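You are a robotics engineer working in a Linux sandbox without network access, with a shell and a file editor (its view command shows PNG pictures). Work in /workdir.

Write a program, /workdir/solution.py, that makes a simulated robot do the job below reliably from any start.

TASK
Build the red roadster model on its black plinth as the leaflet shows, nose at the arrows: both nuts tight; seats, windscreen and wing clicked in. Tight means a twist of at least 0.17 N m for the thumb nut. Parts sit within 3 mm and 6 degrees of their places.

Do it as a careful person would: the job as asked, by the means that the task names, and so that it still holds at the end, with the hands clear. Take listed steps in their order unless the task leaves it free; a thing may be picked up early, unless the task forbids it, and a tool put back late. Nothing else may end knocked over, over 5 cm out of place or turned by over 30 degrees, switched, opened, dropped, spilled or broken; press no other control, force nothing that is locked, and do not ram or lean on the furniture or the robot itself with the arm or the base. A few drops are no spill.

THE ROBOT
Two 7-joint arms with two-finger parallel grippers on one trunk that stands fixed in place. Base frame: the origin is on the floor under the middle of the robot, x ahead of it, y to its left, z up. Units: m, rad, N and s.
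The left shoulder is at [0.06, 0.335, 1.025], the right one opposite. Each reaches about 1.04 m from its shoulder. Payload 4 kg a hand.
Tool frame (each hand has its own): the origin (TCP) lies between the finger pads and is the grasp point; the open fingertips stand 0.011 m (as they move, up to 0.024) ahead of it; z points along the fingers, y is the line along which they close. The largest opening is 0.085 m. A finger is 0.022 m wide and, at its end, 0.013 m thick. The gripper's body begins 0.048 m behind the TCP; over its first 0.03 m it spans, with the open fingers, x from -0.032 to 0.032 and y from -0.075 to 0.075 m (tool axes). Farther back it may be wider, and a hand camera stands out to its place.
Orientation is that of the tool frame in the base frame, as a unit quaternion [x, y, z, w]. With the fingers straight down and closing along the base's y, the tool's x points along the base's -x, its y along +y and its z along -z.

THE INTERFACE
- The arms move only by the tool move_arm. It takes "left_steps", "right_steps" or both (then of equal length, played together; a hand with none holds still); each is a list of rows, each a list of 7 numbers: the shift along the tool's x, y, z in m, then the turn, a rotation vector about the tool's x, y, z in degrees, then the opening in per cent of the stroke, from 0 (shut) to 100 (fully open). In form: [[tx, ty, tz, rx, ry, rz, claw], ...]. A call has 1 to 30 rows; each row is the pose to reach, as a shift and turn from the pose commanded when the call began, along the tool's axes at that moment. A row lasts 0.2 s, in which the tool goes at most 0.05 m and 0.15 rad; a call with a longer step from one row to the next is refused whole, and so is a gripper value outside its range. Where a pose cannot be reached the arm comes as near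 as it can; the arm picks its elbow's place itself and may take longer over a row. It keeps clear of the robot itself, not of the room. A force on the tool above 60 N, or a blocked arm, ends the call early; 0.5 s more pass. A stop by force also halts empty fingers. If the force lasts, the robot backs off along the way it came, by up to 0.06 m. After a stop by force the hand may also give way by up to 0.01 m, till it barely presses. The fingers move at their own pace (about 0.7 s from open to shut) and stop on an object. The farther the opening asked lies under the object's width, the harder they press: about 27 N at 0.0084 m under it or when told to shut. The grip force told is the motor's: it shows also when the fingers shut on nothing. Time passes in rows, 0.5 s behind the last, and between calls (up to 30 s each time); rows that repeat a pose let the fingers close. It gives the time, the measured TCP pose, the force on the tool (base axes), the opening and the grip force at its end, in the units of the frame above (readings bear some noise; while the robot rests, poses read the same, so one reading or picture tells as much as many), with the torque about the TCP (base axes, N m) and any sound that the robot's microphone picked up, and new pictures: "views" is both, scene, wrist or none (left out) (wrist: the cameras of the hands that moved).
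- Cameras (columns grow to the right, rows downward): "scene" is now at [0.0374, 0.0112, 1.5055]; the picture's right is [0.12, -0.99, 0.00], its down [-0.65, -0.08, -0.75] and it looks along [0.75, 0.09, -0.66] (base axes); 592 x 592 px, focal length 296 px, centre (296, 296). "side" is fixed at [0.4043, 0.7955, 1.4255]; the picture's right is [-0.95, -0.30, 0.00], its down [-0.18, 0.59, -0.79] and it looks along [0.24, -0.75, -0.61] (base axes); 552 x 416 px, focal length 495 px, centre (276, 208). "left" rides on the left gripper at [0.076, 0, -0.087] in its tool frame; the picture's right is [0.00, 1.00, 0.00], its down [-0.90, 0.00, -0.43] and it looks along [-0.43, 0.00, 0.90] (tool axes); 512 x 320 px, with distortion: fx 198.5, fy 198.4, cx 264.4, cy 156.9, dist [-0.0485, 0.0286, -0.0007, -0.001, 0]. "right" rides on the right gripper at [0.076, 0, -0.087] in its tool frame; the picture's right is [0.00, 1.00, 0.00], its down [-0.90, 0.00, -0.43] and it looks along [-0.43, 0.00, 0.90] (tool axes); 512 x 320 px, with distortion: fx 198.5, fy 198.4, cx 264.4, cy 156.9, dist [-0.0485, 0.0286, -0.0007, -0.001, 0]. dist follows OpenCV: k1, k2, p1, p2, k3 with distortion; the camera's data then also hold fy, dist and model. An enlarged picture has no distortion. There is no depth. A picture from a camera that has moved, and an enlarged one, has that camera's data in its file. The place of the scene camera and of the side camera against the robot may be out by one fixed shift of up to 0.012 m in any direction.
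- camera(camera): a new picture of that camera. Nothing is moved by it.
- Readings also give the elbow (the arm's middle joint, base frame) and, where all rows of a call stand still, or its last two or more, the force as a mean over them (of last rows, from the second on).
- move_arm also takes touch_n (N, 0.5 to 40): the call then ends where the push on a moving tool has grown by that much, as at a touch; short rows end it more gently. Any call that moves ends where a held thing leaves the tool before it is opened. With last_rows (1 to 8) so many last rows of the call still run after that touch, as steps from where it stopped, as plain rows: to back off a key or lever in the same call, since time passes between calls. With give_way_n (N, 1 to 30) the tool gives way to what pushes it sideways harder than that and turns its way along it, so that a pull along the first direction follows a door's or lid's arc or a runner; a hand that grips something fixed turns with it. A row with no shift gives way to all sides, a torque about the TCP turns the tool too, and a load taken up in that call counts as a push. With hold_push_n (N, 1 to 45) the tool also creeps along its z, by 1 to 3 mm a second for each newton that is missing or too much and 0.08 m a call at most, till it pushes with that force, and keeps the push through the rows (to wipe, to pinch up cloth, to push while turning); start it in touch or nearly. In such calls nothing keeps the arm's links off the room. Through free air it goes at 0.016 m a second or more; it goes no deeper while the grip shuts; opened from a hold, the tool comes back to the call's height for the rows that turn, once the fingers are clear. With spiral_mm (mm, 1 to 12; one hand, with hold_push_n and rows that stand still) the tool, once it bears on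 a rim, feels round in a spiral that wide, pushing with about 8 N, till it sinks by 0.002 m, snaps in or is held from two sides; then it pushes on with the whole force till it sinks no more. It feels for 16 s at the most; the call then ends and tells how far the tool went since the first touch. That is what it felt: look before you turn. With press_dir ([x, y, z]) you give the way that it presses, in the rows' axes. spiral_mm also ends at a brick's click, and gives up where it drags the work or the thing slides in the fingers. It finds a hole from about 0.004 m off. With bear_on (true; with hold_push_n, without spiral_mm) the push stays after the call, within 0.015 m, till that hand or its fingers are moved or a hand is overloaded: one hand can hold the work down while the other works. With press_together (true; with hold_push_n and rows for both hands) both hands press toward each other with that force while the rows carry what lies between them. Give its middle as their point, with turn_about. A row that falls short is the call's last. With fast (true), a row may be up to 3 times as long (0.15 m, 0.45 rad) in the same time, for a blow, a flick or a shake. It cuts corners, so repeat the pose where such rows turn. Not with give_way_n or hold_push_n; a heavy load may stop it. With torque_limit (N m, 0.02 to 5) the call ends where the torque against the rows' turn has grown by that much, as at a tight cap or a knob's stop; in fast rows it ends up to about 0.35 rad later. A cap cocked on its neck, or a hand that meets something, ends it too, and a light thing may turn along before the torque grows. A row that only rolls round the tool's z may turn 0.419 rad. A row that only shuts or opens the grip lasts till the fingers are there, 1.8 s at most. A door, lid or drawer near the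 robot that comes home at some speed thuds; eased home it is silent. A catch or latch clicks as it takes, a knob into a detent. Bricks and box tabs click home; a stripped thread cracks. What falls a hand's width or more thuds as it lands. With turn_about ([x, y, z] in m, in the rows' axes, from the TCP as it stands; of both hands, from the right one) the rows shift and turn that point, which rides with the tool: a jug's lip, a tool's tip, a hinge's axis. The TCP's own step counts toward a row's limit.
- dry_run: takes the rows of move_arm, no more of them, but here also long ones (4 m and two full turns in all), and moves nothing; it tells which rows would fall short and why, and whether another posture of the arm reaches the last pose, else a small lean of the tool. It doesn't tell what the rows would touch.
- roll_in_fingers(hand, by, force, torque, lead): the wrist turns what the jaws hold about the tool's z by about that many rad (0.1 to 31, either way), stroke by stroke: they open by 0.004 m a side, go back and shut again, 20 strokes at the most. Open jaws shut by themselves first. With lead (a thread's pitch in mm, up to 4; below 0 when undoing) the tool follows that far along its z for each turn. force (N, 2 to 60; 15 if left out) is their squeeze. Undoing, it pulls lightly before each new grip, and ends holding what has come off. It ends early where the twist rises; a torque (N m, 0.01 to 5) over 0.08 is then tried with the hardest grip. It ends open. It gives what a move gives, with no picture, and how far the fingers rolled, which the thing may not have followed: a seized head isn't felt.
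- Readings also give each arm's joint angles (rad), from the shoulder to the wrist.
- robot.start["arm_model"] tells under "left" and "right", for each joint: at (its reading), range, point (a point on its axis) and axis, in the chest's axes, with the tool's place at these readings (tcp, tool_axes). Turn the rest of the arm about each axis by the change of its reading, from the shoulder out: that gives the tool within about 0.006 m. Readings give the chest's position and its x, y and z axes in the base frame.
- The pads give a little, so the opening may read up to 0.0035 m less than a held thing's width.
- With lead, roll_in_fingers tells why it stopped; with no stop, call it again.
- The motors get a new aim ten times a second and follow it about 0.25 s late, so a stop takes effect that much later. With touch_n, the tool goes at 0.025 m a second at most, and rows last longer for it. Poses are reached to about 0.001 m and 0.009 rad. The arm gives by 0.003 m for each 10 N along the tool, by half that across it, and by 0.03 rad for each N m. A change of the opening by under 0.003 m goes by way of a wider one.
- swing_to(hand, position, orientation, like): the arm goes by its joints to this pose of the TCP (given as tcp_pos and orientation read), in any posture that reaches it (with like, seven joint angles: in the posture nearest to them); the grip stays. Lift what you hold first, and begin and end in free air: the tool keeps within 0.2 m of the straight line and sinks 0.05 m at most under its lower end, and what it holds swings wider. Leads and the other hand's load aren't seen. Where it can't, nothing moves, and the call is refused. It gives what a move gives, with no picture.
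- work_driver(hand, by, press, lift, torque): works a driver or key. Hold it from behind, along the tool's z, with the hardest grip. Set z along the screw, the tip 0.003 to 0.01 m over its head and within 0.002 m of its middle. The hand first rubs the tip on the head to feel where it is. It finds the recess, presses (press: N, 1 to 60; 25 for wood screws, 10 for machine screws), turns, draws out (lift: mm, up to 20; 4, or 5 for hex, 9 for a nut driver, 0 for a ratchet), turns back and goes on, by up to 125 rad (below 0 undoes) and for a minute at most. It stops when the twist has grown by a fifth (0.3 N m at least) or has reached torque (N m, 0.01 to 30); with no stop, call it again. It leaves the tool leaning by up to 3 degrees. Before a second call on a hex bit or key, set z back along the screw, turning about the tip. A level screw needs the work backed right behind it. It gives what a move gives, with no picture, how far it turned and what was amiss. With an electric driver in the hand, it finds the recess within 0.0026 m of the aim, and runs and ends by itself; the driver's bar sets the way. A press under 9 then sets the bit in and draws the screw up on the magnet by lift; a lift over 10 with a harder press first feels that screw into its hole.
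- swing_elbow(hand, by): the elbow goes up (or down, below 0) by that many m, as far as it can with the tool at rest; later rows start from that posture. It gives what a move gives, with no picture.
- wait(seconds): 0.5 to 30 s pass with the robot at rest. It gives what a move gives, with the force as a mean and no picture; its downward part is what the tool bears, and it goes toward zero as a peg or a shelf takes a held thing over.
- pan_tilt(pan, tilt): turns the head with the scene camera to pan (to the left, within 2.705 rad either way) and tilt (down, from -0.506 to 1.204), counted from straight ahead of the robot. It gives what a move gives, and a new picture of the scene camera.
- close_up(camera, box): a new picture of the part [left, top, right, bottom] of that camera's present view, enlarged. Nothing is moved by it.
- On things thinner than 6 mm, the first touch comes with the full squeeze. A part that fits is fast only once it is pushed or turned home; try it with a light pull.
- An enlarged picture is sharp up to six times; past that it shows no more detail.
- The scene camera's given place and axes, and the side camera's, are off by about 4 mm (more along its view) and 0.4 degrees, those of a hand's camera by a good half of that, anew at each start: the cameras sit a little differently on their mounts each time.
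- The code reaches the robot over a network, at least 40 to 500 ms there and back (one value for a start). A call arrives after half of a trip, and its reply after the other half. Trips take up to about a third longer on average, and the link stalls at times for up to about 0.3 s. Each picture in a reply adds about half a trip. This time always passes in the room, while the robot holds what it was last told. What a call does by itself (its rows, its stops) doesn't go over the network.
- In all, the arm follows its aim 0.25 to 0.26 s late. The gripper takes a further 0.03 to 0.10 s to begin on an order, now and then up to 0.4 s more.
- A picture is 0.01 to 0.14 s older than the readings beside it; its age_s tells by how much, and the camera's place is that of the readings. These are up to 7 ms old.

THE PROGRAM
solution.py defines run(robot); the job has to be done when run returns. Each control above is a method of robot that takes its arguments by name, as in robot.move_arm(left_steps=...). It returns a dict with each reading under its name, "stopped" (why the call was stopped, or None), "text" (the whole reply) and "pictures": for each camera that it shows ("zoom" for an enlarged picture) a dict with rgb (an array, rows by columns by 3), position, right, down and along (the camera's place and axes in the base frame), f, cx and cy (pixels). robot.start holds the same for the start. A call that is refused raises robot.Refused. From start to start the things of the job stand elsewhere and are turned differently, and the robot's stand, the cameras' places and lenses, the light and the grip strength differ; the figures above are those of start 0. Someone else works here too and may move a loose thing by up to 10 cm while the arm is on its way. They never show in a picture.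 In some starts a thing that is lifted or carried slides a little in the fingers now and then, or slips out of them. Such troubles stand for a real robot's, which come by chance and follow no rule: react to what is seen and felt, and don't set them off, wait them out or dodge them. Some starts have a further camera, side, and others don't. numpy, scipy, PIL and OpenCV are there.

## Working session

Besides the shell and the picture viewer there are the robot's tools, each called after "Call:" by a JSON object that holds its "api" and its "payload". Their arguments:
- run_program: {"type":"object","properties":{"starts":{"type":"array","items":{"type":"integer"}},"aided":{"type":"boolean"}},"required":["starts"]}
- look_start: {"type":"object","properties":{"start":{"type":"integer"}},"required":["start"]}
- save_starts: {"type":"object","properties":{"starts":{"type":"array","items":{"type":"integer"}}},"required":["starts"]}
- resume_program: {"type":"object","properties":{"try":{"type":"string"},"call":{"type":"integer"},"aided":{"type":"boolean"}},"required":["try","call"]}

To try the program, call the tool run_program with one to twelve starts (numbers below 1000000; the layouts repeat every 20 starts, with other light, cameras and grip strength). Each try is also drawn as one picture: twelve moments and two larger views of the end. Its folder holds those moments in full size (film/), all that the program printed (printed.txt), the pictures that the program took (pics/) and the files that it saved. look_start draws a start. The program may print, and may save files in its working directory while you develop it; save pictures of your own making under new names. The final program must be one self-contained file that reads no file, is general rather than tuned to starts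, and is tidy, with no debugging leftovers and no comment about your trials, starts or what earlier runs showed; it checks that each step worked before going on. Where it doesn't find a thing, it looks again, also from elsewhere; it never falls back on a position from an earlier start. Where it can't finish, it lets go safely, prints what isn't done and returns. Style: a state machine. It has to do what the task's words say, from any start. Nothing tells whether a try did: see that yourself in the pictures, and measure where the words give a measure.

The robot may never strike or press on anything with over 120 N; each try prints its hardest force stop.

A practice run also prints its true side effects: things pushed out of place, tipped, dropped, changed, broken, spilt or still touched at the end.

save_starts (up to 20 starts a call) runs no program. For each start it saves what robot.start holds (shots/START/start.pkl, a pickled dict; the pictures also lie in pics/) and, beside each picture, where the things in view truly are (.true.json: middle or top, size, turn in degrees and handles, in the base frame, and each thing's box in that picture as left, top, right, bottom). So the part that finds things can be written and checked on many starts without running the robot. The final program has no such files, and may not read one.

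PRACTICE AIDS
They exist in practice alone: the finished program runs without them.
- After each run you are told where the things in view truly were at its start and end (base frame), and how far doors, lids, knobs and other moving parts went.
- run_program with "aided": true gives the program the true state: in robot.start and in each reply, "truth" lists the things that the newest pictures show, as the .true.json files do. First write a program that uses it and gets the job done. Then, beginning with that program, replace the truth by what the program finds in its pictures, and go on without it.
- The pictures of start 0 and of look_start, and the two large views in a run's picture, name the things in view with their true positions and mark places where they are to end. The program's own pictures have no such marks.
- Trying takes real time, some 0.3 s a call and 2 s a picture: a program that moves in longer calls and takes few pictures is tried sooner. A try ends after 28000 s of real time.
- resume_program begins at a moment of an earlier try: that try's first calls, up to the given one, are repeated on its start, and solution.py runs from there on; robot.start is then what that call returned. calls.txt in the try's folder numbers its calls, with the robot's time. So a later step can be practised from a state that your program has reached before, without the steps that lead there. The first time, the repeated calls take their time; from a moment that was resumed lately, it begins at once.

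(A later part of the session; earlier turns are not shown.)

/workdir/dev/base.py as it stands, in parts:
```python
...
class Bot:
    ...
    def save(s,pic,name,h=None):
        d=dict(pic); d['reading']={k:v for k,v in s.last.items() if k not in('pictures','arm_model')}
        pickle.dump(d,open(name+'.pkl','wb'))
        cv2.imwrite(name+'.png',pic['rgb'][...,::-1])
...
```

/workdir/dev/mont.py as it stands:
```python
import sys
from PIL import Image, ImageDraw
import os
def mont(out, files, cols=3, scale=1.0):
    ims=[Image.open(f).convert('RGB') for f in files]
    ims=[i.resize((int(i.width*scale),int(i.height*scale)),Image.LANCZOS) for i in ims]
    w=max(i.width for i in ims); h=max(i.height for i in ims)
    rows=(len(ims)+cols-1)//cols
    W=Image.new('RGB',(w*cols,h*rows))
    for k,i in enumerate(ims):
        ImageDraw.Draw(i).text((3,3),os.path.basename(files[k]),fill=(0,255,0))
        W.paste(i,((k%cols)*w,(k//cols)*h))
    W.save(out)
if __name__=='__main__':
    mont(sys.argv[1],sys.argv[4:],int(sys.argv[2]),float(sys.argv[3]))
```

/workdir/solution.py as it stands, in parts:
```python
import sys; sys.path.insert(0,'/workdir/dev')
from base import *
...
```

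Call:
{"api": "run_program", "payload": {"starts": [0], "aided": true}}

```text
start 0: the program ran to its end; ended at 210 s after 205 calls; force stops 0; side effects: none; picture: runs/005_start0/film.png
truly, at the start (base frame, m): model floor pan middle [0.743, 0.04, 0.764], turned -90.0 degrees; model wheel set middle [0.606, 0.394, 0.77], turned -90.0 degrees; model wheel set middle [0.766, 0.394, 0.77], turned -90.0 degrees; model centre console middle [0.629, -0.21, 0.761], turned -90.0 degrees; model dashboard middle [0.733, -0.176, 0.769], turned -90.0 degrees; model bonnet middle [0.563, 0.29, 0.763], turned -90.0 degrees; model rear deck middle [0.656, 0.29, 0.763], turned -90.0 degrees; left model flank middle [0.836, 0.208, 0.773], turned -90.0 degrees; right model flank middle [0.838, -0.128, 0.773], turned -90.0 degrees; model roll hoop middle [0.746, 0.29, 0.768], turned -90.0 degrees; model seat middle [0.559, -0.185, 0.774], turned -90.0 degrees; model seat middle [0.559, -0.253, 0.774], turned -90.0 degrees; thumb nut middle [0.556, -0.32, 0.753], turned -90.0 degrees; thumb nut middle [0.618, -0.32, 0.753], turned -90.0 degrees; model windscreen middle [0.733, -0.246, 0.766], turned -90.0 degrees; model rear wing middle [0.733, -0.315, 0.765], turned -90.0 degrees
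truly, at the end (base frame, m): model floor pan middle [0.743, 0.04, 0.764], turned -90.0 degrees; model wheel set middle [0.606, 0.394, 0.77], turned -90.0 degrees; model wheel set middle [0.766, 0.394, 0.77], turned -90.0 degrees; model centre console middle [0.629, -0.21, 0.761], turned -90.0 degrees; model dashboard middle [0.733, -0.176, 0.769], turned -90.0 degrees; model bonnet middle [0.563, 0.29, 0.763], turned -90.0 degrees; model rear deck middle [0.656, 0.29, 0.763], turned -90.0 degrees; left model flank middle [0.836, 0.208, 0.773], turned -90.0 degrees; right model flank middle [0.838, -0.128, 0.773], turned -90.0 degrees; model roll hoop middle [0.746, 0.29, 0.768], turned -90.0 degrees; model seat middle [0.559, -0.185, 0.774], turned -90.0 degrees; model seat middle [0.559, -0.253, 0.774], turned -90.0 degrees; thumb nut middle [0.556, -0.32, 0.753], turned -90.0 degrees; thumb nut middle [0.618, -0.32, 0.753], turned -90.0 degrees; model windscreen middle [0.733, -0.246, 0.766], turned -90.0 degrees; model rear wing middle [0.733, -0.315, 0.765], turned -90.0 degrees
 1.     -0.0019] [ 0.427  -0.0028 -0.9043]
still 192.4 [0.5968, -0.0998, 0.9007] [0.001, 1.0, -0.001, -0.003] [-0.3, -0.4, 0.5] [ 0.5215 -0.1001  0.9875] [ 0.0026  1.     -0.002 ] [ 0.4269 -0.0029 -0.9043]
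z 0.01 193.3 [0.5973, -0.0997, 0.8904] [0.001, 1.0, -0.001, -0.003] [-0.9, 1.3, -0.2] [ 0.5215 -0.0999  0.9772] [ 0.0026  1.     -0.0024] [ 0.4266 -0.0033 -0.9044]
still 194.5 [0.5973, -0.0997, 0.8908] [0.001, 1.0, -0.001, -0.003] [0.4, 0.1, 0.1] [ 0.5215 -0.0998  0.9775] [ 0.0026  1.     -0.0021] [ 0.4271 -0.003  -0.9042]
rx 0.3 195.3 [0.5974, -0.0996, 0.8908] [0.001, 1.0, -0.005, -0.002] [0.1, 0.1, -0.1] [ 0.5216 -0.099   0.9776] [ 0.0025  0.9999 -0.0109] [ 0.4281 -0.011  -0.9036]
still 196.5 [0.5973, -0.0996, 0.8907] [0.001, 1.0, -0.005, -0.002] [-1.1, -0.3, 0.5] [ 0.5216 -0.0991  0.9775] [ 0.0025  0.9999 -0.0107] [ 0.4278 -0.0108 -0.9038]
rx -0.3 197.3 [0.5973, -0.0996, 0.8908] [0.001, 1.0, -0.005, -0.002] [0.1, -0.2, 0.8] [ 0.5216 -0.0991  0.9775] [ 0.0025  0.9999 -0.0106] [ 0.4279 -0.0108 -0.9038]
still 198.6 [0.5973, -0.0996, 0.8908] [0.001, 1.0, -0.005, -0.002] [0.3, -0.3, 1.3] [ 0.5216 -0.0991  0.9775] [ 0.0025  1.     -0.0106] [ 0.4278 -0.0107 -0.9038]
rx 2 199.4 [0.5983, -0.1004, 0.8908] [0.001, 1.0, -0.018, 0.0] [0.0, 0.0, 0.2] [ 0.5227 -0.0976  0.9771] [ 0.0034  0.9993 -0.0371] [ 0.4305 -0.0349 -0.902 ]
still 200.6 [0.5982, -0.1002, 0.891] [0.001, 1.0, -0.018, 0.0] [0.5, 0.7, 0.1] [ 0.5225 -0.0974  0.9773] [ 0.0029  0.9994 -0.0367] [ 0.4309 -0.0343 -0.9017]
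100 0.0851 0.0
80 0.0681 0.0
60 0.0513 0.0
40 0.0339 0.0
20 0.0174 0.1
10 0.0085 0.0
0 0.0 20.0
time_s: 209.4
left_tcp_pos: [0.4999, 0.4503, 1.0501]
left_orientation: [0.003, 1.0, -0.001, -0.002]
left_contact_force: [-0.4, -0.3, 0.8]
left_mean force: [-0.09, -0.03, -0.04]
left_moment: [-0.03, 0.0, -0.01]
left_opening: 0.0852
left_finger_force: 0.1
left_joint angles: [0.466, 0.578, 1.279, 1.426, -0.55, 1.539, -2.353]
left_elbow: [0.276, 0.2312, 1.3736]
right_tcp_pos: [0.5982, -0.1002, 0.891]
right_orientation: [0.001, 1.0, -0.018, 0.0]
right_contact_force: [0.5, 0.3, 0.1]
right_mean force: [-0.04, -0.27, -0.07]
right_moment: [-0.02, 0.0, -0.03]
right_opening: 0.0
right_finger_force: 20.0
right_joint angles: [0.307, 0.808, -0.23, 1.166, 0.213, 1.206, 2.592]
right_elbow: [0.3491, -0.2419, 1.3177]
right joints allow a turn about the tool's z of: [6.283, -0.698]
chest position: [0.0, 0.0001, 1.0247]
chest axes: [[1.0, 0.0, 0.0], [0.0, 1.0, 0.0], [0.0, 0.0, 1.0]]
head pan, tilt: [0.119, 0.719]
```

```bash
cd /workdir; cat runs/005*/printed.txt | head -48
```

```text
short right [ 0.78882805 -0.02101131  0.87868924] 0.1761724613580251
short right [ 0.7765509  -0.12340794  0.88466476] 0.08893518545602744
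short right [ 0.84905522 -0.05577129  0.90921846] 0.1729168726316391
short right [ 0.84927566 -0.15219416  0.90354426] 0.09583950280655482
short right [ 0.85028273 -0.24858493  0.89922679] 0.08800874560282611
still 172.4 [0.6004, -0.0999, 0.9002] [0.001, 1.0, -0.001, -0.003] [1.2, -0.1, -0.8] [ 0.525  -0.1002  0.987 ] [ 0.0024  1.     -0.0019] [ 0.4269 -0.0028 -0.9042]
still 174.0 [0.6004, -0.0999, 0.9002] [0.001, 1.0, -0.001, -0.003] [0.2, 0.1, -0.1] [ 0.525  -0.1002  0.987 ] [ 0.0024  1.     -0.0019] [ 0.4269 -0.0028 -0.9042]
x 0.0005 174.8 [0.5995, -0.1003, 0.9] [0.001, 1.0, -0.001, -0.003] [0.2, 0.0, 0.4] [ 0.5241 -0.1004  0.9868] [ 0.0028  1.     -0.0022] [ 0.4272 -0.0032 -0.9042]
still 176.1 [0.5995, -0.1003, 0.9] [0.001, 1.0, -0.001, -0.003] [-0.1, 0.1, -0.3] [ 0.5241 -0.1004  0.9868] [ 0.0028  1.     -0.0022] [ 0.4271 -0.0032 -0.9042]
x 0.0005 176.9 [0.5985, -0.1003, 0.8999] [0.001, 1.0, -0.001, -0.003] [-0.6, -0.5, -0.1] [ 0.5231 -0.1004  0.9868] [ 0.0025  1.     -0.0022] [ 0.4271 -0.0031 -0.9042]
still 178.2 [0.5986, -0.1003, 0.8999] [0.001, 1.0, -0.001, -0.003] [-0.2, -0.3, -0.1] [ 0.5232 -0.1004  0.9868] [ 0.0025  1.     -0.0023] [ 0.427  -0.0031 -0.9043]
x -0.001 179.0 [0.5986, -0.1003, 0.8999] [0.001, 1.0, -0.001, -0.003] [0.1, 0.5, 0.5] [ 0.5232 -0.1004  0.9868] [ 0.0025  1.     -0.0022] [ 0.4271 -0.0031 -0.9042]
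still 180.2 [0.5986, -0.1003, 0.8999] [0.001, 1.0, -0.001, -0.003] [-0.8, 0.3, 0.4] [ 0.5232 -0.1004  0.9868] [ 0.0025  1.     -0.0022] [ 0.4271 -0.0031 -0.9042]
x 0.002 181.0 [0.5974, -0.1003, 0.9] [0.001, 1.0, -0.001, -0.003] [0.0, -0.1, 0.5] [ 0.5219 -0.1007  0.9867] [ 0.0026  1.     -0.0024] [ 0.427  -0.0032 -0.9043]
still 182.2 [0.5975, -0.1003, 0.9001] [0.001, 1.0, -0.001, -0.003] [-0.4, 0.5, 0.2] [ 0.522  -0.1006  0.9867] [ 0.0026  1.     -0.0024] [ 0.4271 -0.0032 -0.9042]
x -0.0003 183.0 [0.5975, -0.1003, 0.9001] [0.001, 1.0, -0.001, -0.003] [0.5, 1.1, 0.9] [ 0.522  -0.1006  0.9867] [ 0.0026  1.     -0.0024] [ 0.4271 -0.0032 -0.9042]
still 184.3 [0.5975, -0.1003, 0.9001] [0.001, 1.0, -0.001, -0.003] [0.8, 0.3, 0.3] [ 0.522  -0.1006  0.9867] [ 0.0026  1.     -0.0023] [ 0.4271 -0.0032 -0.9042]
x 0.01 185.1 [0.5872, -0.0998, 0.9006] [0.001, 1.0, -0.001, -0.002] [-0.1, 0.4, 0.4] [ 0.5115 -0.0998  0.9874] [ 0.003   1.     -0.0023] [ 0.4278 -0.0034 -0.9038]
still 186.3 [0.5875, -0.0999, 0.9004] [0.001, 1.0, -0.001, -0.003] [1.0, 1.3, 0.7] [ 0.5119 -0.1     0.9873] [ 0.0029  1.     -0.0023] [ 0.4269 -0.0033 -0.9043]
x -0.01 187.1 [0.5968, -0.0998, 0.9008] [0.001, 1.0, -0.001, -0.003] [0.0, -0.3, 0.2] [ 0.5215 -0.1     0.9875] [ 0.003   1.     -0.0024] [ 0.426  -0.0035 -0.9047]
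still 188.3 [0.5969, -0.0999, 0.9009] [0.001, 1.0, -0.001, -0.003] [-0.1, -0.1, -0.2] [ 0.5215 -0.1002  0.9875] [ 0.0029  1.     -0.0025] [ 0.4271 -0.0035 -0.9042]
z 0.0005 189.2 [0.5969, -0.1001, 0.8997] [0.001, 1.0, -0.001, -0.003] [0.6, -0.5, 1.0] [ 0.5214 -0.1001  0.9865] [ 0.0025  1.     -0.002 ] [ 0.427  -0.0029 -0.9043]
still 190.4 [0.5969, -0.1001, 0.8997] [0.001, 1.0, -0.001, -0.003] [-0.7, 0.1, 1.0] [ 0.5214 -0.1001  0.9865] [ 0.0025  1.     -0.0019] [ 0.4271 -0.0029 -0.9042]
z -0.001 191.2 [0.5968, -0.0998, 0.9008] [0.001, 1.0, -0.001, -0.003] [0.1, -0.1, -0.5] [ 0.5215 -0.1001  0.9875] [ 0.0026  1.     -0.0019] [ 0.427  -0.0028 -0.9043]
still 192.4 [0.5968, -0.0998, 0.9007] [0.001, 1.0, -0.001, -0.003] [-0.3, -0.4, 0.5] [ 0.5215 -0.1001  0.9875] [ 0.0026  1.     -0.002 ] [ 0.4269 -0.0029 -0.9043]
z 0.01 193.3 [0.5973, -0.0997, 0.8904] [0.001, 1.0, -0.001, -0.003] [-0.9, 1.3, -0.2] [ 0.5215 -0.0999  0.9772] [ 0.0026  1.     -0.0024] [ 0.4266 -0.0033 -0.9044]
still 194.5 [0.5973, -0.0997, 0.8908] [0.001, 1.0, -0.001, -0.003] [0.4, 0.1, 0.1] [ 0.5215 -0.0998  0.9775] [ 0.0026  1.     -0.0021] [ 0.4271 -0.003  -0.9042]
rx 0.3 195.3 [0.5974, -0.0996, 0.8908] [0.001, 1.0, -0.005, -0.002] [0.1, 0.1, -0.1] [ 0.5216 -0.099   0.9776] [ 0.0025  0.9999 -0.0109] [ 0.4281 -0.011  -0.9036]
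still 196.5 [0.5973, -0.0996, 0.8907] [0.001, 1.0, -0.005, -0.002] [-1.1, -0.3, 0.5] [ 0.5216 -0.0991  0.9775] [ 0.0025  0.9999 -0.0107] [ 0.4278 -0.0108 -0.9038]
rx -0.3 197.3 [0.5973, -0.0996, 0.8908] [0.001, 1.0, -0.005, -0.002] [0.1, -0.2, 0.8] [ 0.5216 -0.0991  0.9775] [ 0.0025  0.9999 -0.0106] [ 0.4279 -0.0108 -0.9038]
still 198.6 [0.5973, -0.0996, 0.8908] [0.001, 1.0, -0.005, -0.002] [0.3, -0.3, 1.3] [ 0.5216 -0.0991  0.9775] [ 0.0025  1.     -0.0106] [ 0.4278 -0.0107 -0.9038]
rx 2 199.4 [0.5983, -0.1004, 0.8908] [0.001, 1.0, -0.018, 0.0] [0.0, 0.0, 0.2] [ 0.5227 -0.0976  0.9771] [ 0.0034  0.9993 -0.0371] [ 0.4305 -0.0349 -0.902 ]
still 200.6 [0.5982, -0.1002, 0.891] [0.001, 1.0, -0.018, 0.0] [0.5, 0.7, 0.1] [ 0.5225 -0.0974  0.9773] [ 0.0029  0.9994 -0.0367] [ 0.4309 -0.0343 -0.9017]
100 0.0851 0.0
80 0.0681 0.0
60 0.0513 0.0
40 0.0339 0.0
20 0.0174 0.1
10 0.0085 0.0
0 0.0 20.0
time_s: 209.4
left_tcp_pos: [0.4999, 0.4503, 1.0501]
left_orientation: [0.003, 1.0, -0.001, -0.002]
left_contact_force: [-0.4, -0.3, 0.8]
left_mean force: [-0.09, -0.03, -0.04]
left_moment: [-0.03, 0.0, -0.01]
left_opening: 0.0852
left_finger_force: 0.1
```

```bash
cd /workdir/runs/005_start0; M="python3 ../../dev/mont.py"; python3 -c "
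from PIL import Image; import glob
for f in sorted(glob.glob('*.png')): print(f,Image.open(f).size,end='; ')"; $M /tmp/m1.png 3 0.9 fll2_0_55.png fll1_0_55.png fll0_0_55.png flr2_0_55.png flr1_0_55.png flr0_0_55.png  fll0_180_0.png fll1_180_0.png fll2_180_0.png; $M /tmp/m2.png 3 0.9 fll?_90_40.png fll?_270_40.png flr?_-270_40.png
```

```text
film.png (1280, 1000); fing_0.png (523, 327); fing_10.png (523, 327); fing_100.png (1033, 327); fing_20.png (523, 327); fing_40.png (523, 327); fing_60.png (523, 327); fing_80.png (1033, 327); fll0_0_30.png (1024, 325); fll0_0_55.png (1025, 325); fll0_180_0.png (1026, 326); fll0_270_40.png (520, 631); fll0_90_40.png (522, 634); fll1_0_30.png (1024, 325); fll1_0_55.png (1024, 325); fll1_180_0.png (1026, 326); fll1_270_40.png (521, 631); fll1_90_40.png (524, 636); fll2_0_30.png (1025, 326); fll2_0_55.png (1024, 325); fll2_180_0.png (1024, 325); fll2_270_40.png (522, 632); fll2_90_40.png (526, 636); flr0_-180_0.png (868, 332); flr0_-270_40.png (893, 326); flr0_-90_40.png (1017, 633); flr0_0_30.png (1028, 594); flr0_0_55.png (1024, 325); flr1_-180_0.png (1020, 620); flr1_-270_40.png (519, 324); flr1_-90_40.png (522, 633); flr1_0_30.png (1025, 325); flr1_0_55.png (1024, 325); flr2_-180_0.png (1026, 326); flr2_-270_40.png (1028, 599); flr2_-90_40.png (521, 633); flr2_0_30.png (1024, 325); flr2_0_55.png (1025, 325); plinthR_-180_10.png (1029, 634); plinthR_-270_40.png (1029, 634); plinthR_-90_30.png (1027, 635); plinthR_0_20.png (1029, 634); 
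```

View /tmp/m1.png

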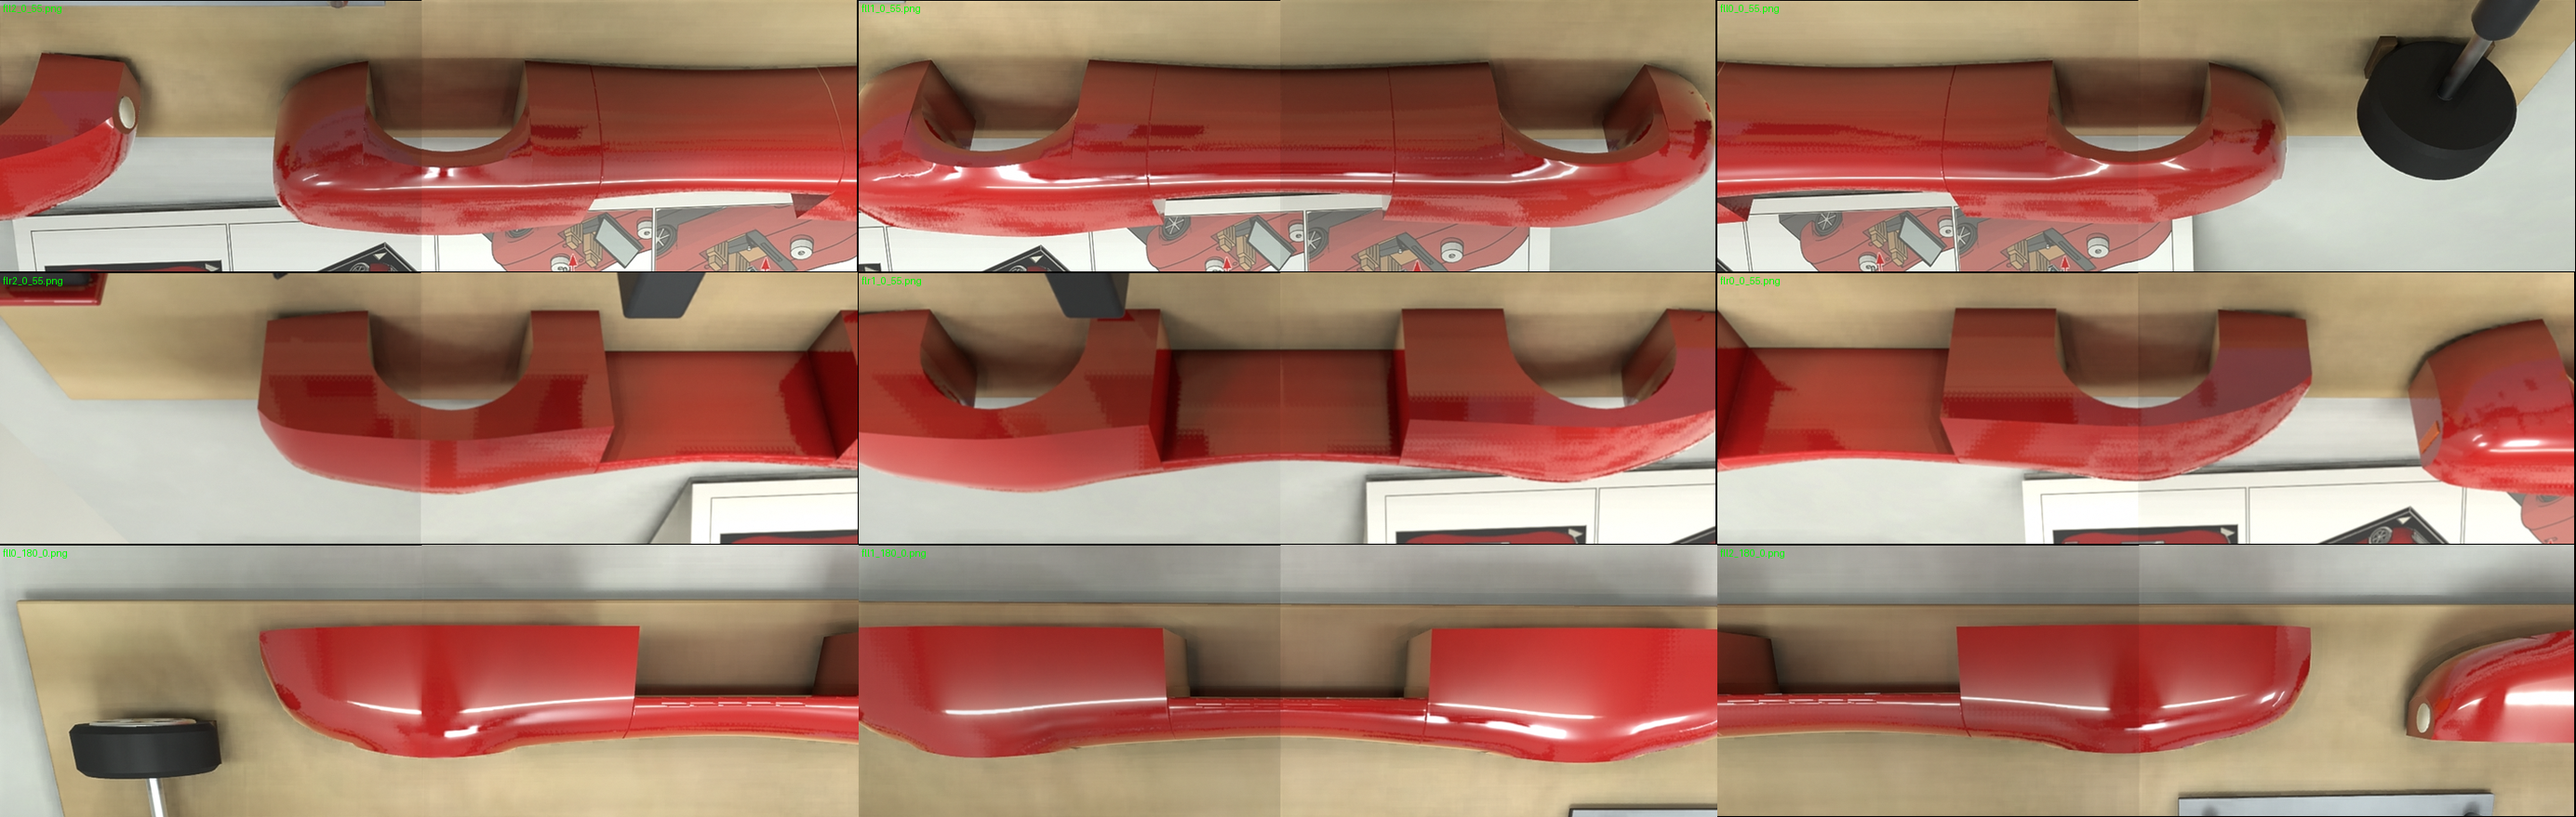

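View /tmp/m2.png

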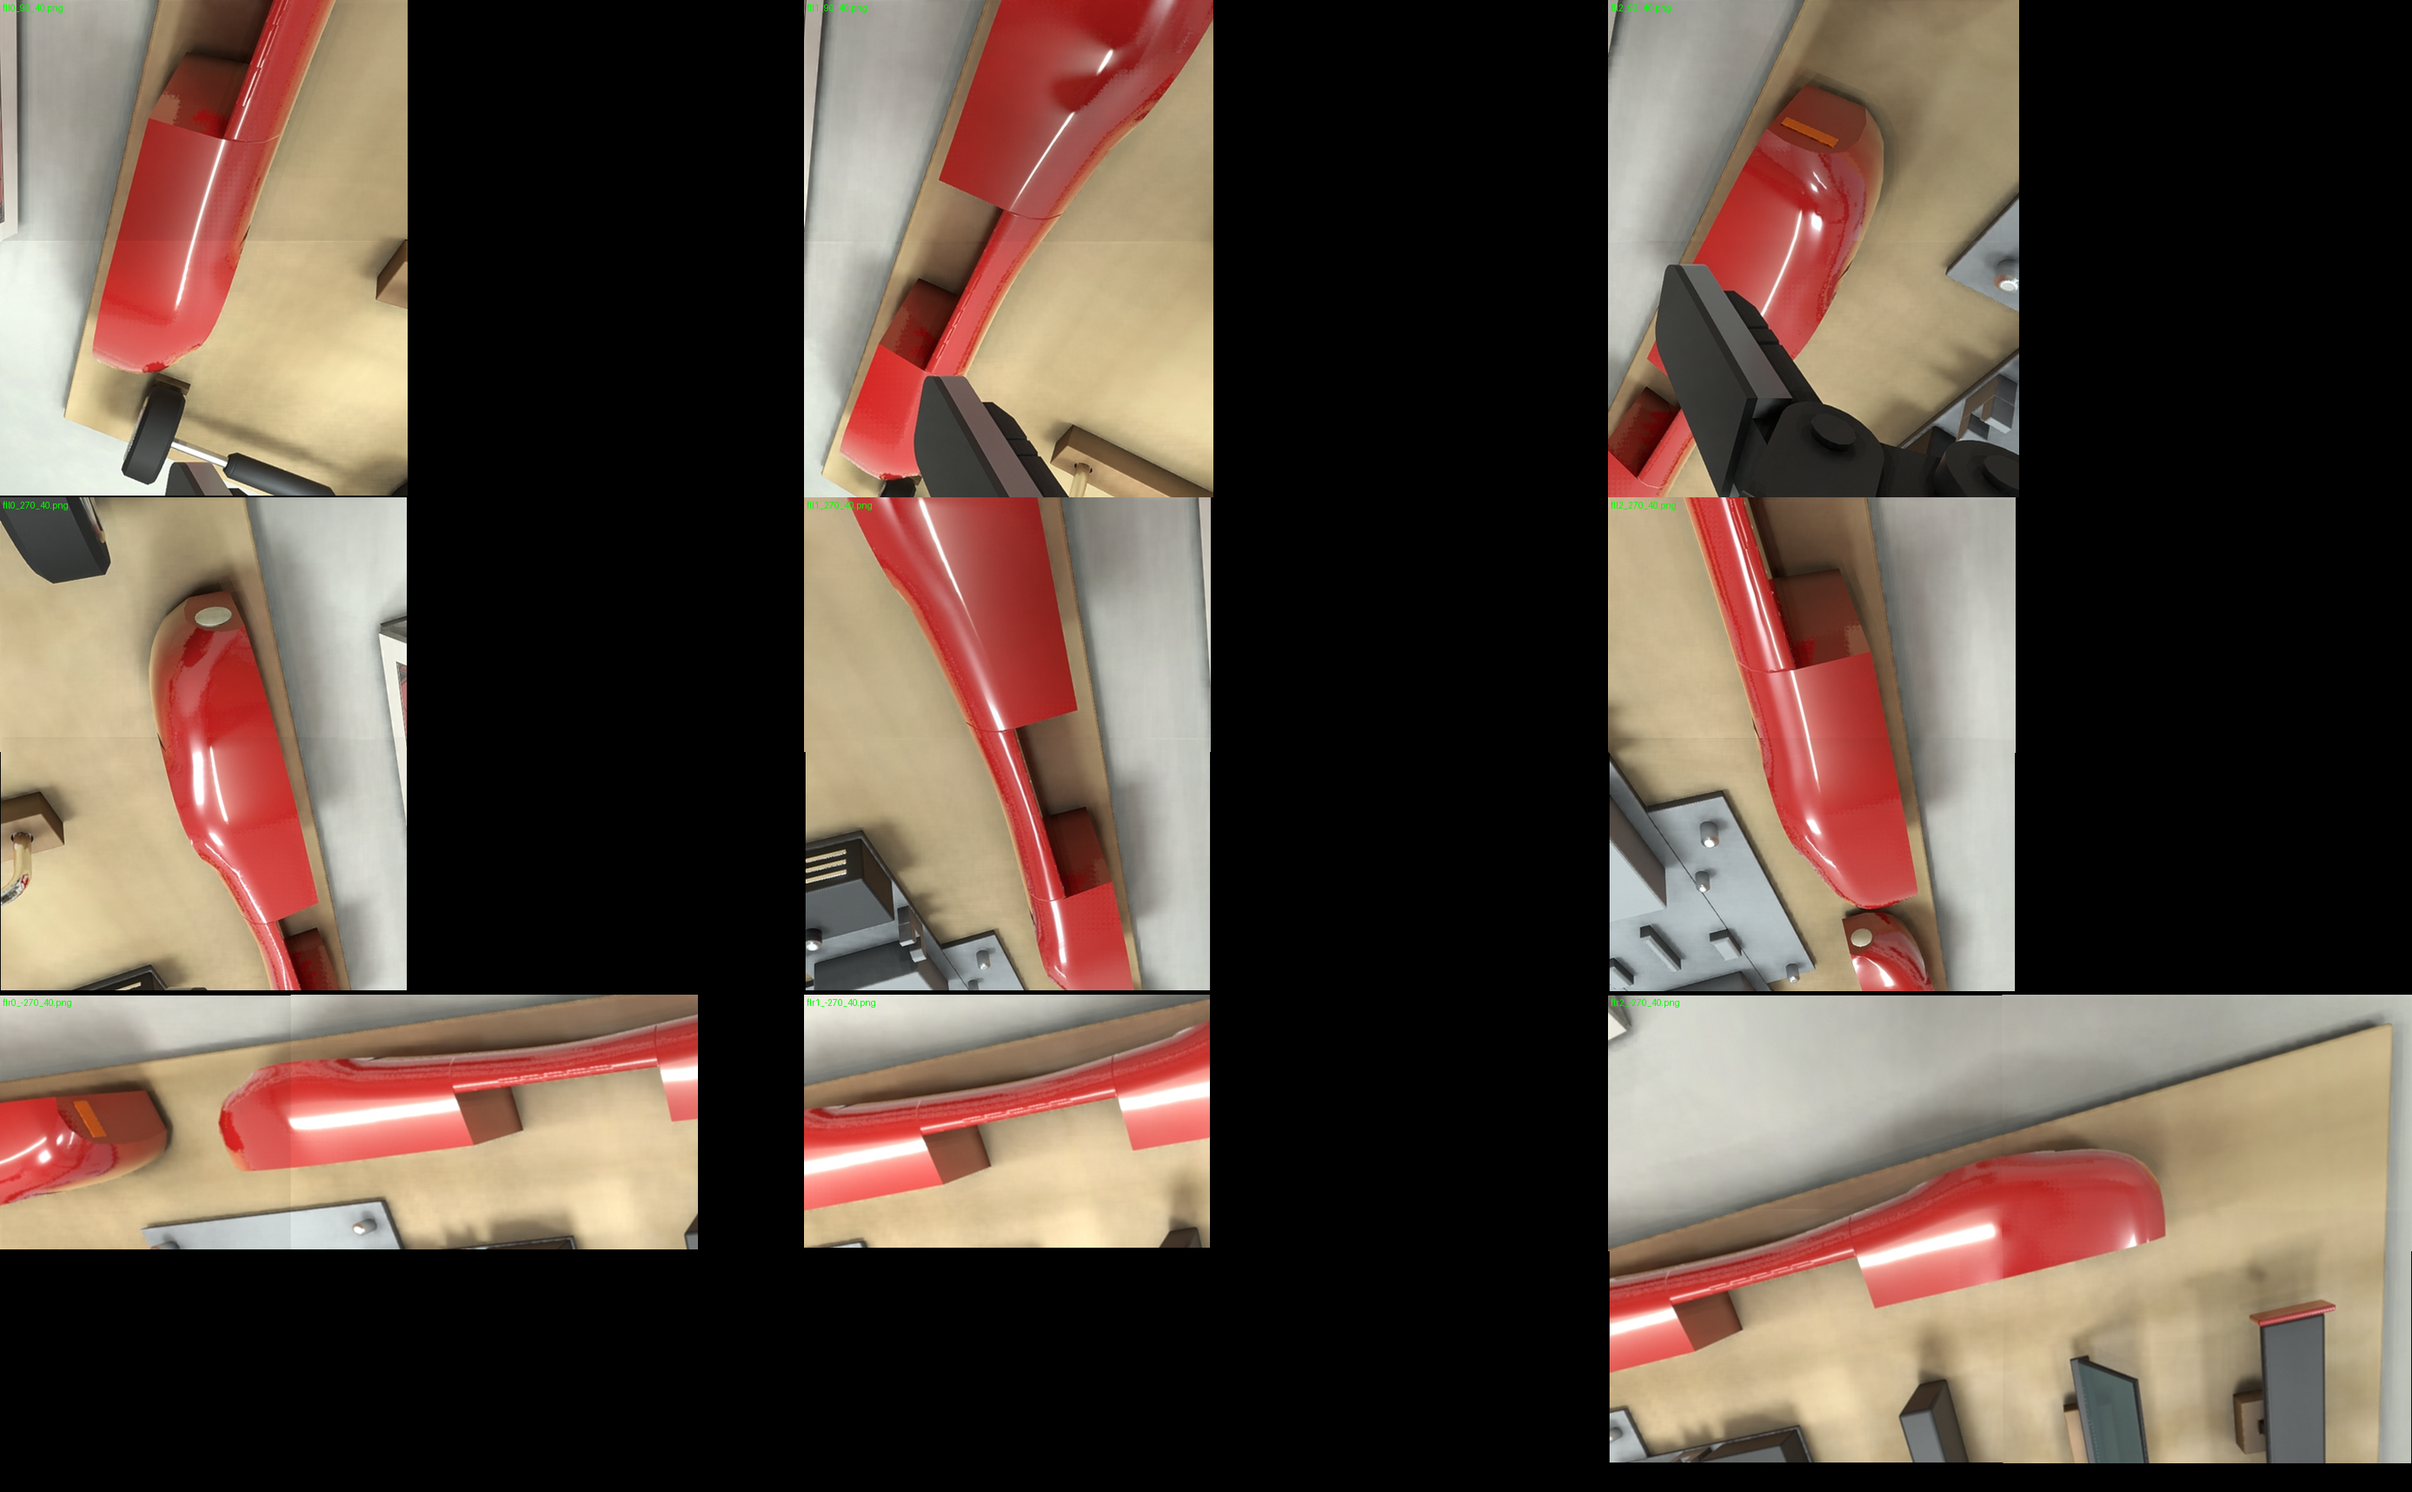

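```bash
cd /workdir; cat > dev/cal0.py <<'EOF'
import pickle,glob,numpy as np,cv2,sys
from scipy.optimize import least_squares
from scipy.spatial.transform import Rotation as Rot
from scipy.ndimage import map_coordinates
np.set_printoptions(precision=2,suppress=True,linewidth=160)
def load(f):
    p=pickle.load(open(f,'rb')); R=np.stack([p['right'],p['down'],p['along']],1); u,s,v=np.linalg.svd(R)
    p['R']=u@v; p['c']=np.array(p['position'])*1000; p['file']=f; return p
def fix(p,x):
    return p['c']+p['R']@x[:3], p['R']@Rot.from_rotvec(np.radians(x[3:6])).as_matrix()
def proj(p,X,x=np.zeros(6)):
    c,R=fix(p,x); Y=(X-c)@R
    return Y[:,:2]/Y[:,2:]*p['f']+[p['cx']-.5,p['cy']-.5]
def tri(p):
    g=p['rgb'].min(2).astype(np.float32); out=[]
    cs,_=cv2.findContours((g>170).astype(np.uint8),cv2.RETR_EXTERNAL,cv2.CHAIN_APPROX_NONE)
    for c in cs:
        a=cv2.contourArea(c)
        if a<500: continue
        A,T=cv2.minEnclosingTriangle(c.astype(np.float32)); T=T[:,0].astype(float)
        if a/A<0.88 or c[:,0].min()<3 or (c[:,0].max(0)>np.array(g.shape[::-1])-5).any(): continue
        L=[]
        for i in range(3):
            a,b=T[i],T[(i+1)%3]; n=np.array([-(b-a)[1],(b-a)[0]]); n/=np.linalg.norm(n)
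            P=a+np.linspace(.15,.85,20)[:,None]*(b-a); s=np.arange(-5,5.01,.25)
            Q=P[:,None]+s[:,None]*n; I=map_coordinates(g,[Q[...,1],Q[...,0]],order=1)
            G=np.diff(I,axis=1)**2; o=(G*(s[1:]-.125)).sum(1)/G.sum(1)
            E=P+o[:,None]*n; m=E.mean(0); nn=np.linalg.svd(E-m)[2][1]; L.append([*nn,-nn@m])
        C=[np.cross(L[i],L[(i+1)%3]) for i in range(3)]; out+=[c[:2]/c[2] for c in C]
    return np.array(out)
if __name__=='__main__':
    V=[(0,load(f)) for f in glob.glob('runs/004_start0/plinth_f*.pkl')]+[(1,load(f)) for f in glob.glob('runs/005_start0/plinthR*.pkl')]
    obs=[]
    for h,p in V:
        for uv in tri(p):
            d=p['R']@[(uv[0]+.5-p['cx'])/p['f'],(uv[1]+.5-p['cy'])/p['f'],1]; X=p['c']+d*(758-p['c'][2])/d[2]
            obs.append((h,p,uv,X))
    cl=[]; idx=[]
    for o in obs:
        for k,c in enumerate(cl):
            if np.linalg.norm(c-o[3])<10: idx.append(k); break
        else: idx.append(len(cl)); cl.append(o[3])
    def res(x):
        X=x[12:].reshape(-1,3)
        return np.concatenate([proj(o[1],X[k:k+1],x[6*o[0]:6*o[0]+6])[0]-o[2] for o,k in zip(obs,idx)])
    x0=np.r_[np.zeros(12),np.ravel(cl)]
    r=least_squares(res,x0); sd=np.sqrt(np.diag(np.linalg.inv(r.jac.T@r.jac)))*r.fun.std()
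    print(np.bincount(idx),res(x0).std(),r.fun.std()); print(r.x[:12].reshape(2,6)); print(sd[:12].reshape(2,6)); print(r.x[12:].reshape(-1,3)); print(sd[12:15])
    last=None
    for o,e in zip(obs,r.fun.reshape(-1,2)):
        if o[1]['file']!=last: last=o[1]['file']; print('\n',last,end=' ')
        print(e.round(1),end='')
    np.save('dev/cal0.npy',r.x[:12].reshape(2,6))
EOF
python3 dev/cal0.py
```

```text
[9 9 9 8 8 8] 16.14052842395746 0.652485671440056
[[ 1.56 -1.43 -0.09  0.03  0.14 -0.39]
 [ 0.09  3.58  3.41  0.2   0.   -0.19]]
[[0.26 0.24 0.36 0.06 0.08 0.07]
 [0.8  0.81 0.52 0.19 0.17 0.1 ]]
[[644.69 170.03 759.65]
 [664.6  170.13 759.71]
 [654.52 194.04 759.63]
 [530.12 169.42 759.74]
 [550.03 169.54 759.68]
 [540.   193.4  759.74]]
[0.1  0.11 0.15]

 runs/004_start0/plinth_f_0_50.pkl [-0.2 -1.2][-0.3 -1.2][-1.1 -0.8][-0.3 -1.7][-0.6 -0.9][ 0.3 -0.5]
 runs/004_start0/plinth_f_90_45.pkl [0.1 1. ][-0.1  1.4][0.1 0.9][ 0.2 -0.2][ 0.2 -0.4][ 0.5 -0.2]
 runs/004_start0/plinth_f_0_0.pkl [ 0.  -0.4][-0.1 -0.1][ 0.2 -0.2]
 runs/004_start0/plinth_f_180_0.pkl [-0.4 -0.1][-0.6  0.1][-0.4  0.3][-1.   0.6][0.3 0.5][ 0.5 -0.2]
 runs/004_start0/plinth_f_270_45.pkl [-0.2  1. ][0.4 1.1][0.7 0.5][ 0.3 -0.1][0.4 0.8][0.8 0.3]
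 runs/005_start0/plinthR_-180_10.pkl [ 0.4 -1. ][ 0.1 -0.3][ 1.3 -0.6][-0.3 -0.8][ 0.4 -0.7][-0.3 -1.4]
 runs/005_start0/plinthR_-90_30.pkl [-0.6 -0.2][-0.2  0.3][-0.2 -0. ][-0.1 -0.7][-0.6 -0.7][-0.7 -0.1]
 runs/005_start0/plinthR_-270_40.pkl [0.4 0.5][ 0.2 -0.4][-1.3  0.8][0.3 0.8][-0.1  0.1][-0.8  0.8]
 runs/005_start0/plinthR_0_20.pkl [1.7 0.2][0.1 0.4][1.5 1. ][-0.6  0.6][-0.  1.][0.2 0.4]
```

```bash
cd /workdir; cat > dev/ortho.py <<'EOF'
import sys; sys.path.insert(0,'/workdir/dev')
from cal0 import *
CAL=np.load('/workdir/dev/cal0.npy')
def ld(name,h):
    f=glob.glob(f'/workdir/runs/00[45]_start0/{name}.pkl')[0]; p=load(f); p['c'],p['R']=fix(p,CAL[h]); return p
RC=np.array([[0,-1,0],[1,0,0],[0,0,1.]])  # part -> base
def ortho(p,org,axis,level,ur,vr,s=6,gain=1.0,R=RC):
    """axis: normal of plane in part frame; u,v the two others"""
    u=np.arange(ur[0],ur[1],1/s); v=np.arange(vr[1],vr[0],-1/s); U,V=np.meshgrid(u,v)
    P=np.zeros(U.shape+(3,)); o=[i for i in range(3) if i!=axis]; P[...,o[0]]=U; P[...,o[1]]=V; P[...,axis]=level
    uv=proj(p,P.reshape(-1,3)@R.T+org).reshape(U.shape+(2,)).astype(np.float32)
    im=cv2.remap(p['rgb'],uv[...,0],uv[...,1],cv2.INTER_CUBIC)
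    im=(255*(im/255.)**(1/gain)).astype(np.uint8); ov=im.copy()
    for a in range(int(np.ceil(ur[0]/10))*10,int(ur[1]),10):
        x=int(round((a-ur[0])*s)); cv2.line(ov,(x,0),(x,im.shape[0]),(0,255,255),1)
    for a in range(int(np.ceil(vr[0]/10))*10,int(vr[1]),10):
        y=int(round((vr[1]-a)*s)); cv2.line(ov,(0,y),(im.shape[1],y),(0,255,255),1)
    im=cv2.addWeighted(im,.7,ov,.3,0)
    for a in range(int(np.ceil(ur[0]/10))*10,int(ur[1]),10):
        cv2.putText(im,str(a),(int((a-ur[0])*s)-10,12),0,.38,(0,0,255),1)
    for a in range(int(np.ceil(vr[0]/10))*10,int(vr[1]),10):
        cv2.putText(im,str(a),(0,int((vr[1]-a)*s)+4),0,.38,(0,0,255),1)
    return im
def sheet(rows,out):
    rs=[]
    for r in rows:
        H=max(i.shape[0] for i in r); rs.append(np.hstack([np.pad(i,((0,H-i.shape[0]+4),(0,4),(0,0))) for i in r]))
    W=max(r.shape[1] for r in rs); cv2.imwrite(out,np.vstack([np.pad(r,((0,0),(0,W-r.shape[1]),(0,0))) for r in rs])[...,::-1])
EOF
cat > /tmp/o.py <<'EOF'
import sys; sys.path.insert(0,'/workdir/dev')
from ortho import *
o=np.array([743,40,748.])
sheet([[ortho(ld('pan_r_180_0',0),o,2,4,(-150,0),(-60,60),5),ortho(ld('pan_f_180_0',0),o,2,4,(0,150),(-60,60),5)],
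[ortho(ld('pan_r_180_0',0),o,2,24,(-150,0),(-35,35),5),ortho(ld('pan_f_180_0',0),o,2,24,(0,150),(-35,35),5)],
[ortho(ld('pan_r_0_50',0),o,1,28,(-150,0),(-5,40),5),ortho(ld('pan_f_0_50',0),o,1,28,(0,150),(-5,40),5)],
[ortho(ld('plinth_r_0_50',0),np.array([597.3,40,760]),1,0,(-100,-30),(-5,80),4,1.5),ortho(ld('plinth_f_0_50',0),np.array([597.3,40,760]),1,0,(30,100),(-5,80),4,1.5),ortho(ld('plinth_f_0_50',0),np.array([597.3,40,760]),2,0,(100,175),(10,90),4,1.5),ortho(ld('plinth_r_0_50',0),np.array([597.3,40,760]),2,0,(-175,-100),(10,90),4,1.5)]],'/tmp/m.png')
EOF
python3 /tmp/o.py
```

```text
(no output)
```

View /tmp/m.png

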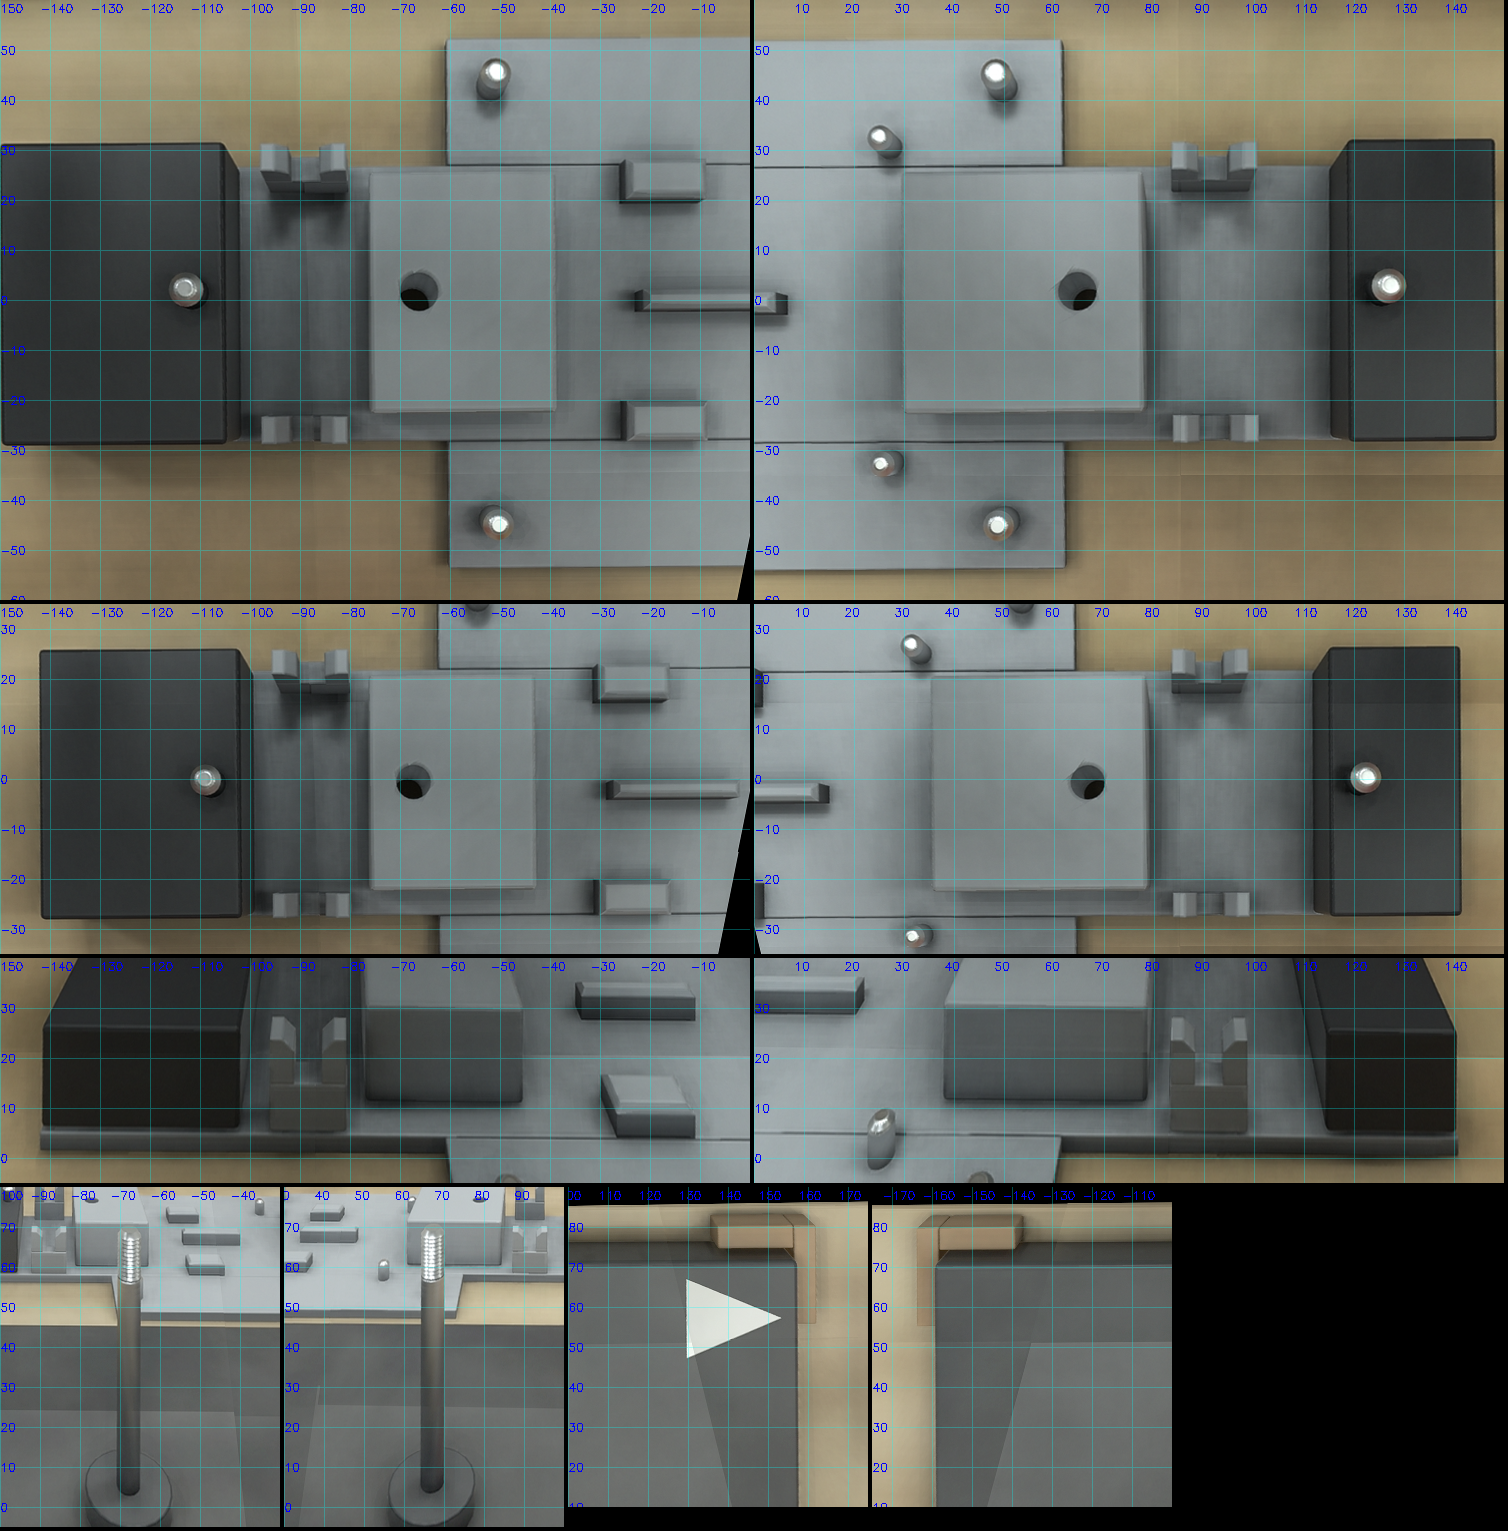

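```bash
cd /workdir; cat > /tmp/o.py <<'EOF'
import sys; sys.path.insert(0,'/workdir/dev')
from ortho import *
A=lambda *a:np.array(a,float)
bo,de,ho,wh=A(563,290,748),A(656,290,748),A(746,290,748),A(606,394,748)
co,se,da,sc,wi=A(629,-210,748),A(559,-185,748),A(733,-176,748),A(733,-246,748),A(733,-315,748)
sheet([[ortho(ld('bonnet_0_50',0),bo,1,28,(-62,62),(-5,35),6),ortho(ld('deck_0_50',0),de,1,28,(-62,62),(-5,35),6)],
[ortho(ld('bonnet_0_0',0),bo,2,30,(-62,62),(-32,32),6),ortho(ld('deck_0_0',0),de,2,25,(-62,62),(-32,32),6)],
[ortho(ld('hoop_90_45',0),ho,0,0,(-35,35),(-12,45),6),ortho(ld('wheel_90_45',0),wh,0,0,(-68,68),(-5,50),6)],
[ortho(ld('console_0_50',1),co,1,6,(-30,30),(-5,35),6,1.6),ortho(ld('seat_0_50',1),se,1,14.5,(-25,25),(-5,65),6,1.3),ortho(ld('seat_-270_50',1),se,0,-18,(-25,25),(-5,65),6,1.3),ortho(ld('dash_-270_50',1),da,0,-2,(-52,52),(-5,60),6,1.6)],
],'/tmp/m.png')
sheet([[ortho(ld('screen_0_50',1),sc,1,45,(-20,20),(-5,45),7,1.6),ortho(ld('screen_-90_50',1),sc,0,10,(-52,52),(-5,55),7,1.6),ortho(ld('wing_0_50',1),wi,1,50,(-20,20),(-5,45),7,1.6)],
[ortho(ld('wing_-90_50',1),wi,0,13,(-55,55),(-5,50),7,1.6),ortho(ld('dash_-180_0',1),da,2,43,(-20,20),(-50,50),5,1.6),ortho(ld('screen_-180_0',1),sc,2,12,(-20,20),(-50,50),5,1.6),ortho(ld('wing_-180_0',1),wi,2,30,(-20,20),(-55,55),5,1.6)]],'/tmp/m2.png')
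EOF
python3 /tmp/o.py
```

```text
(no output)
```

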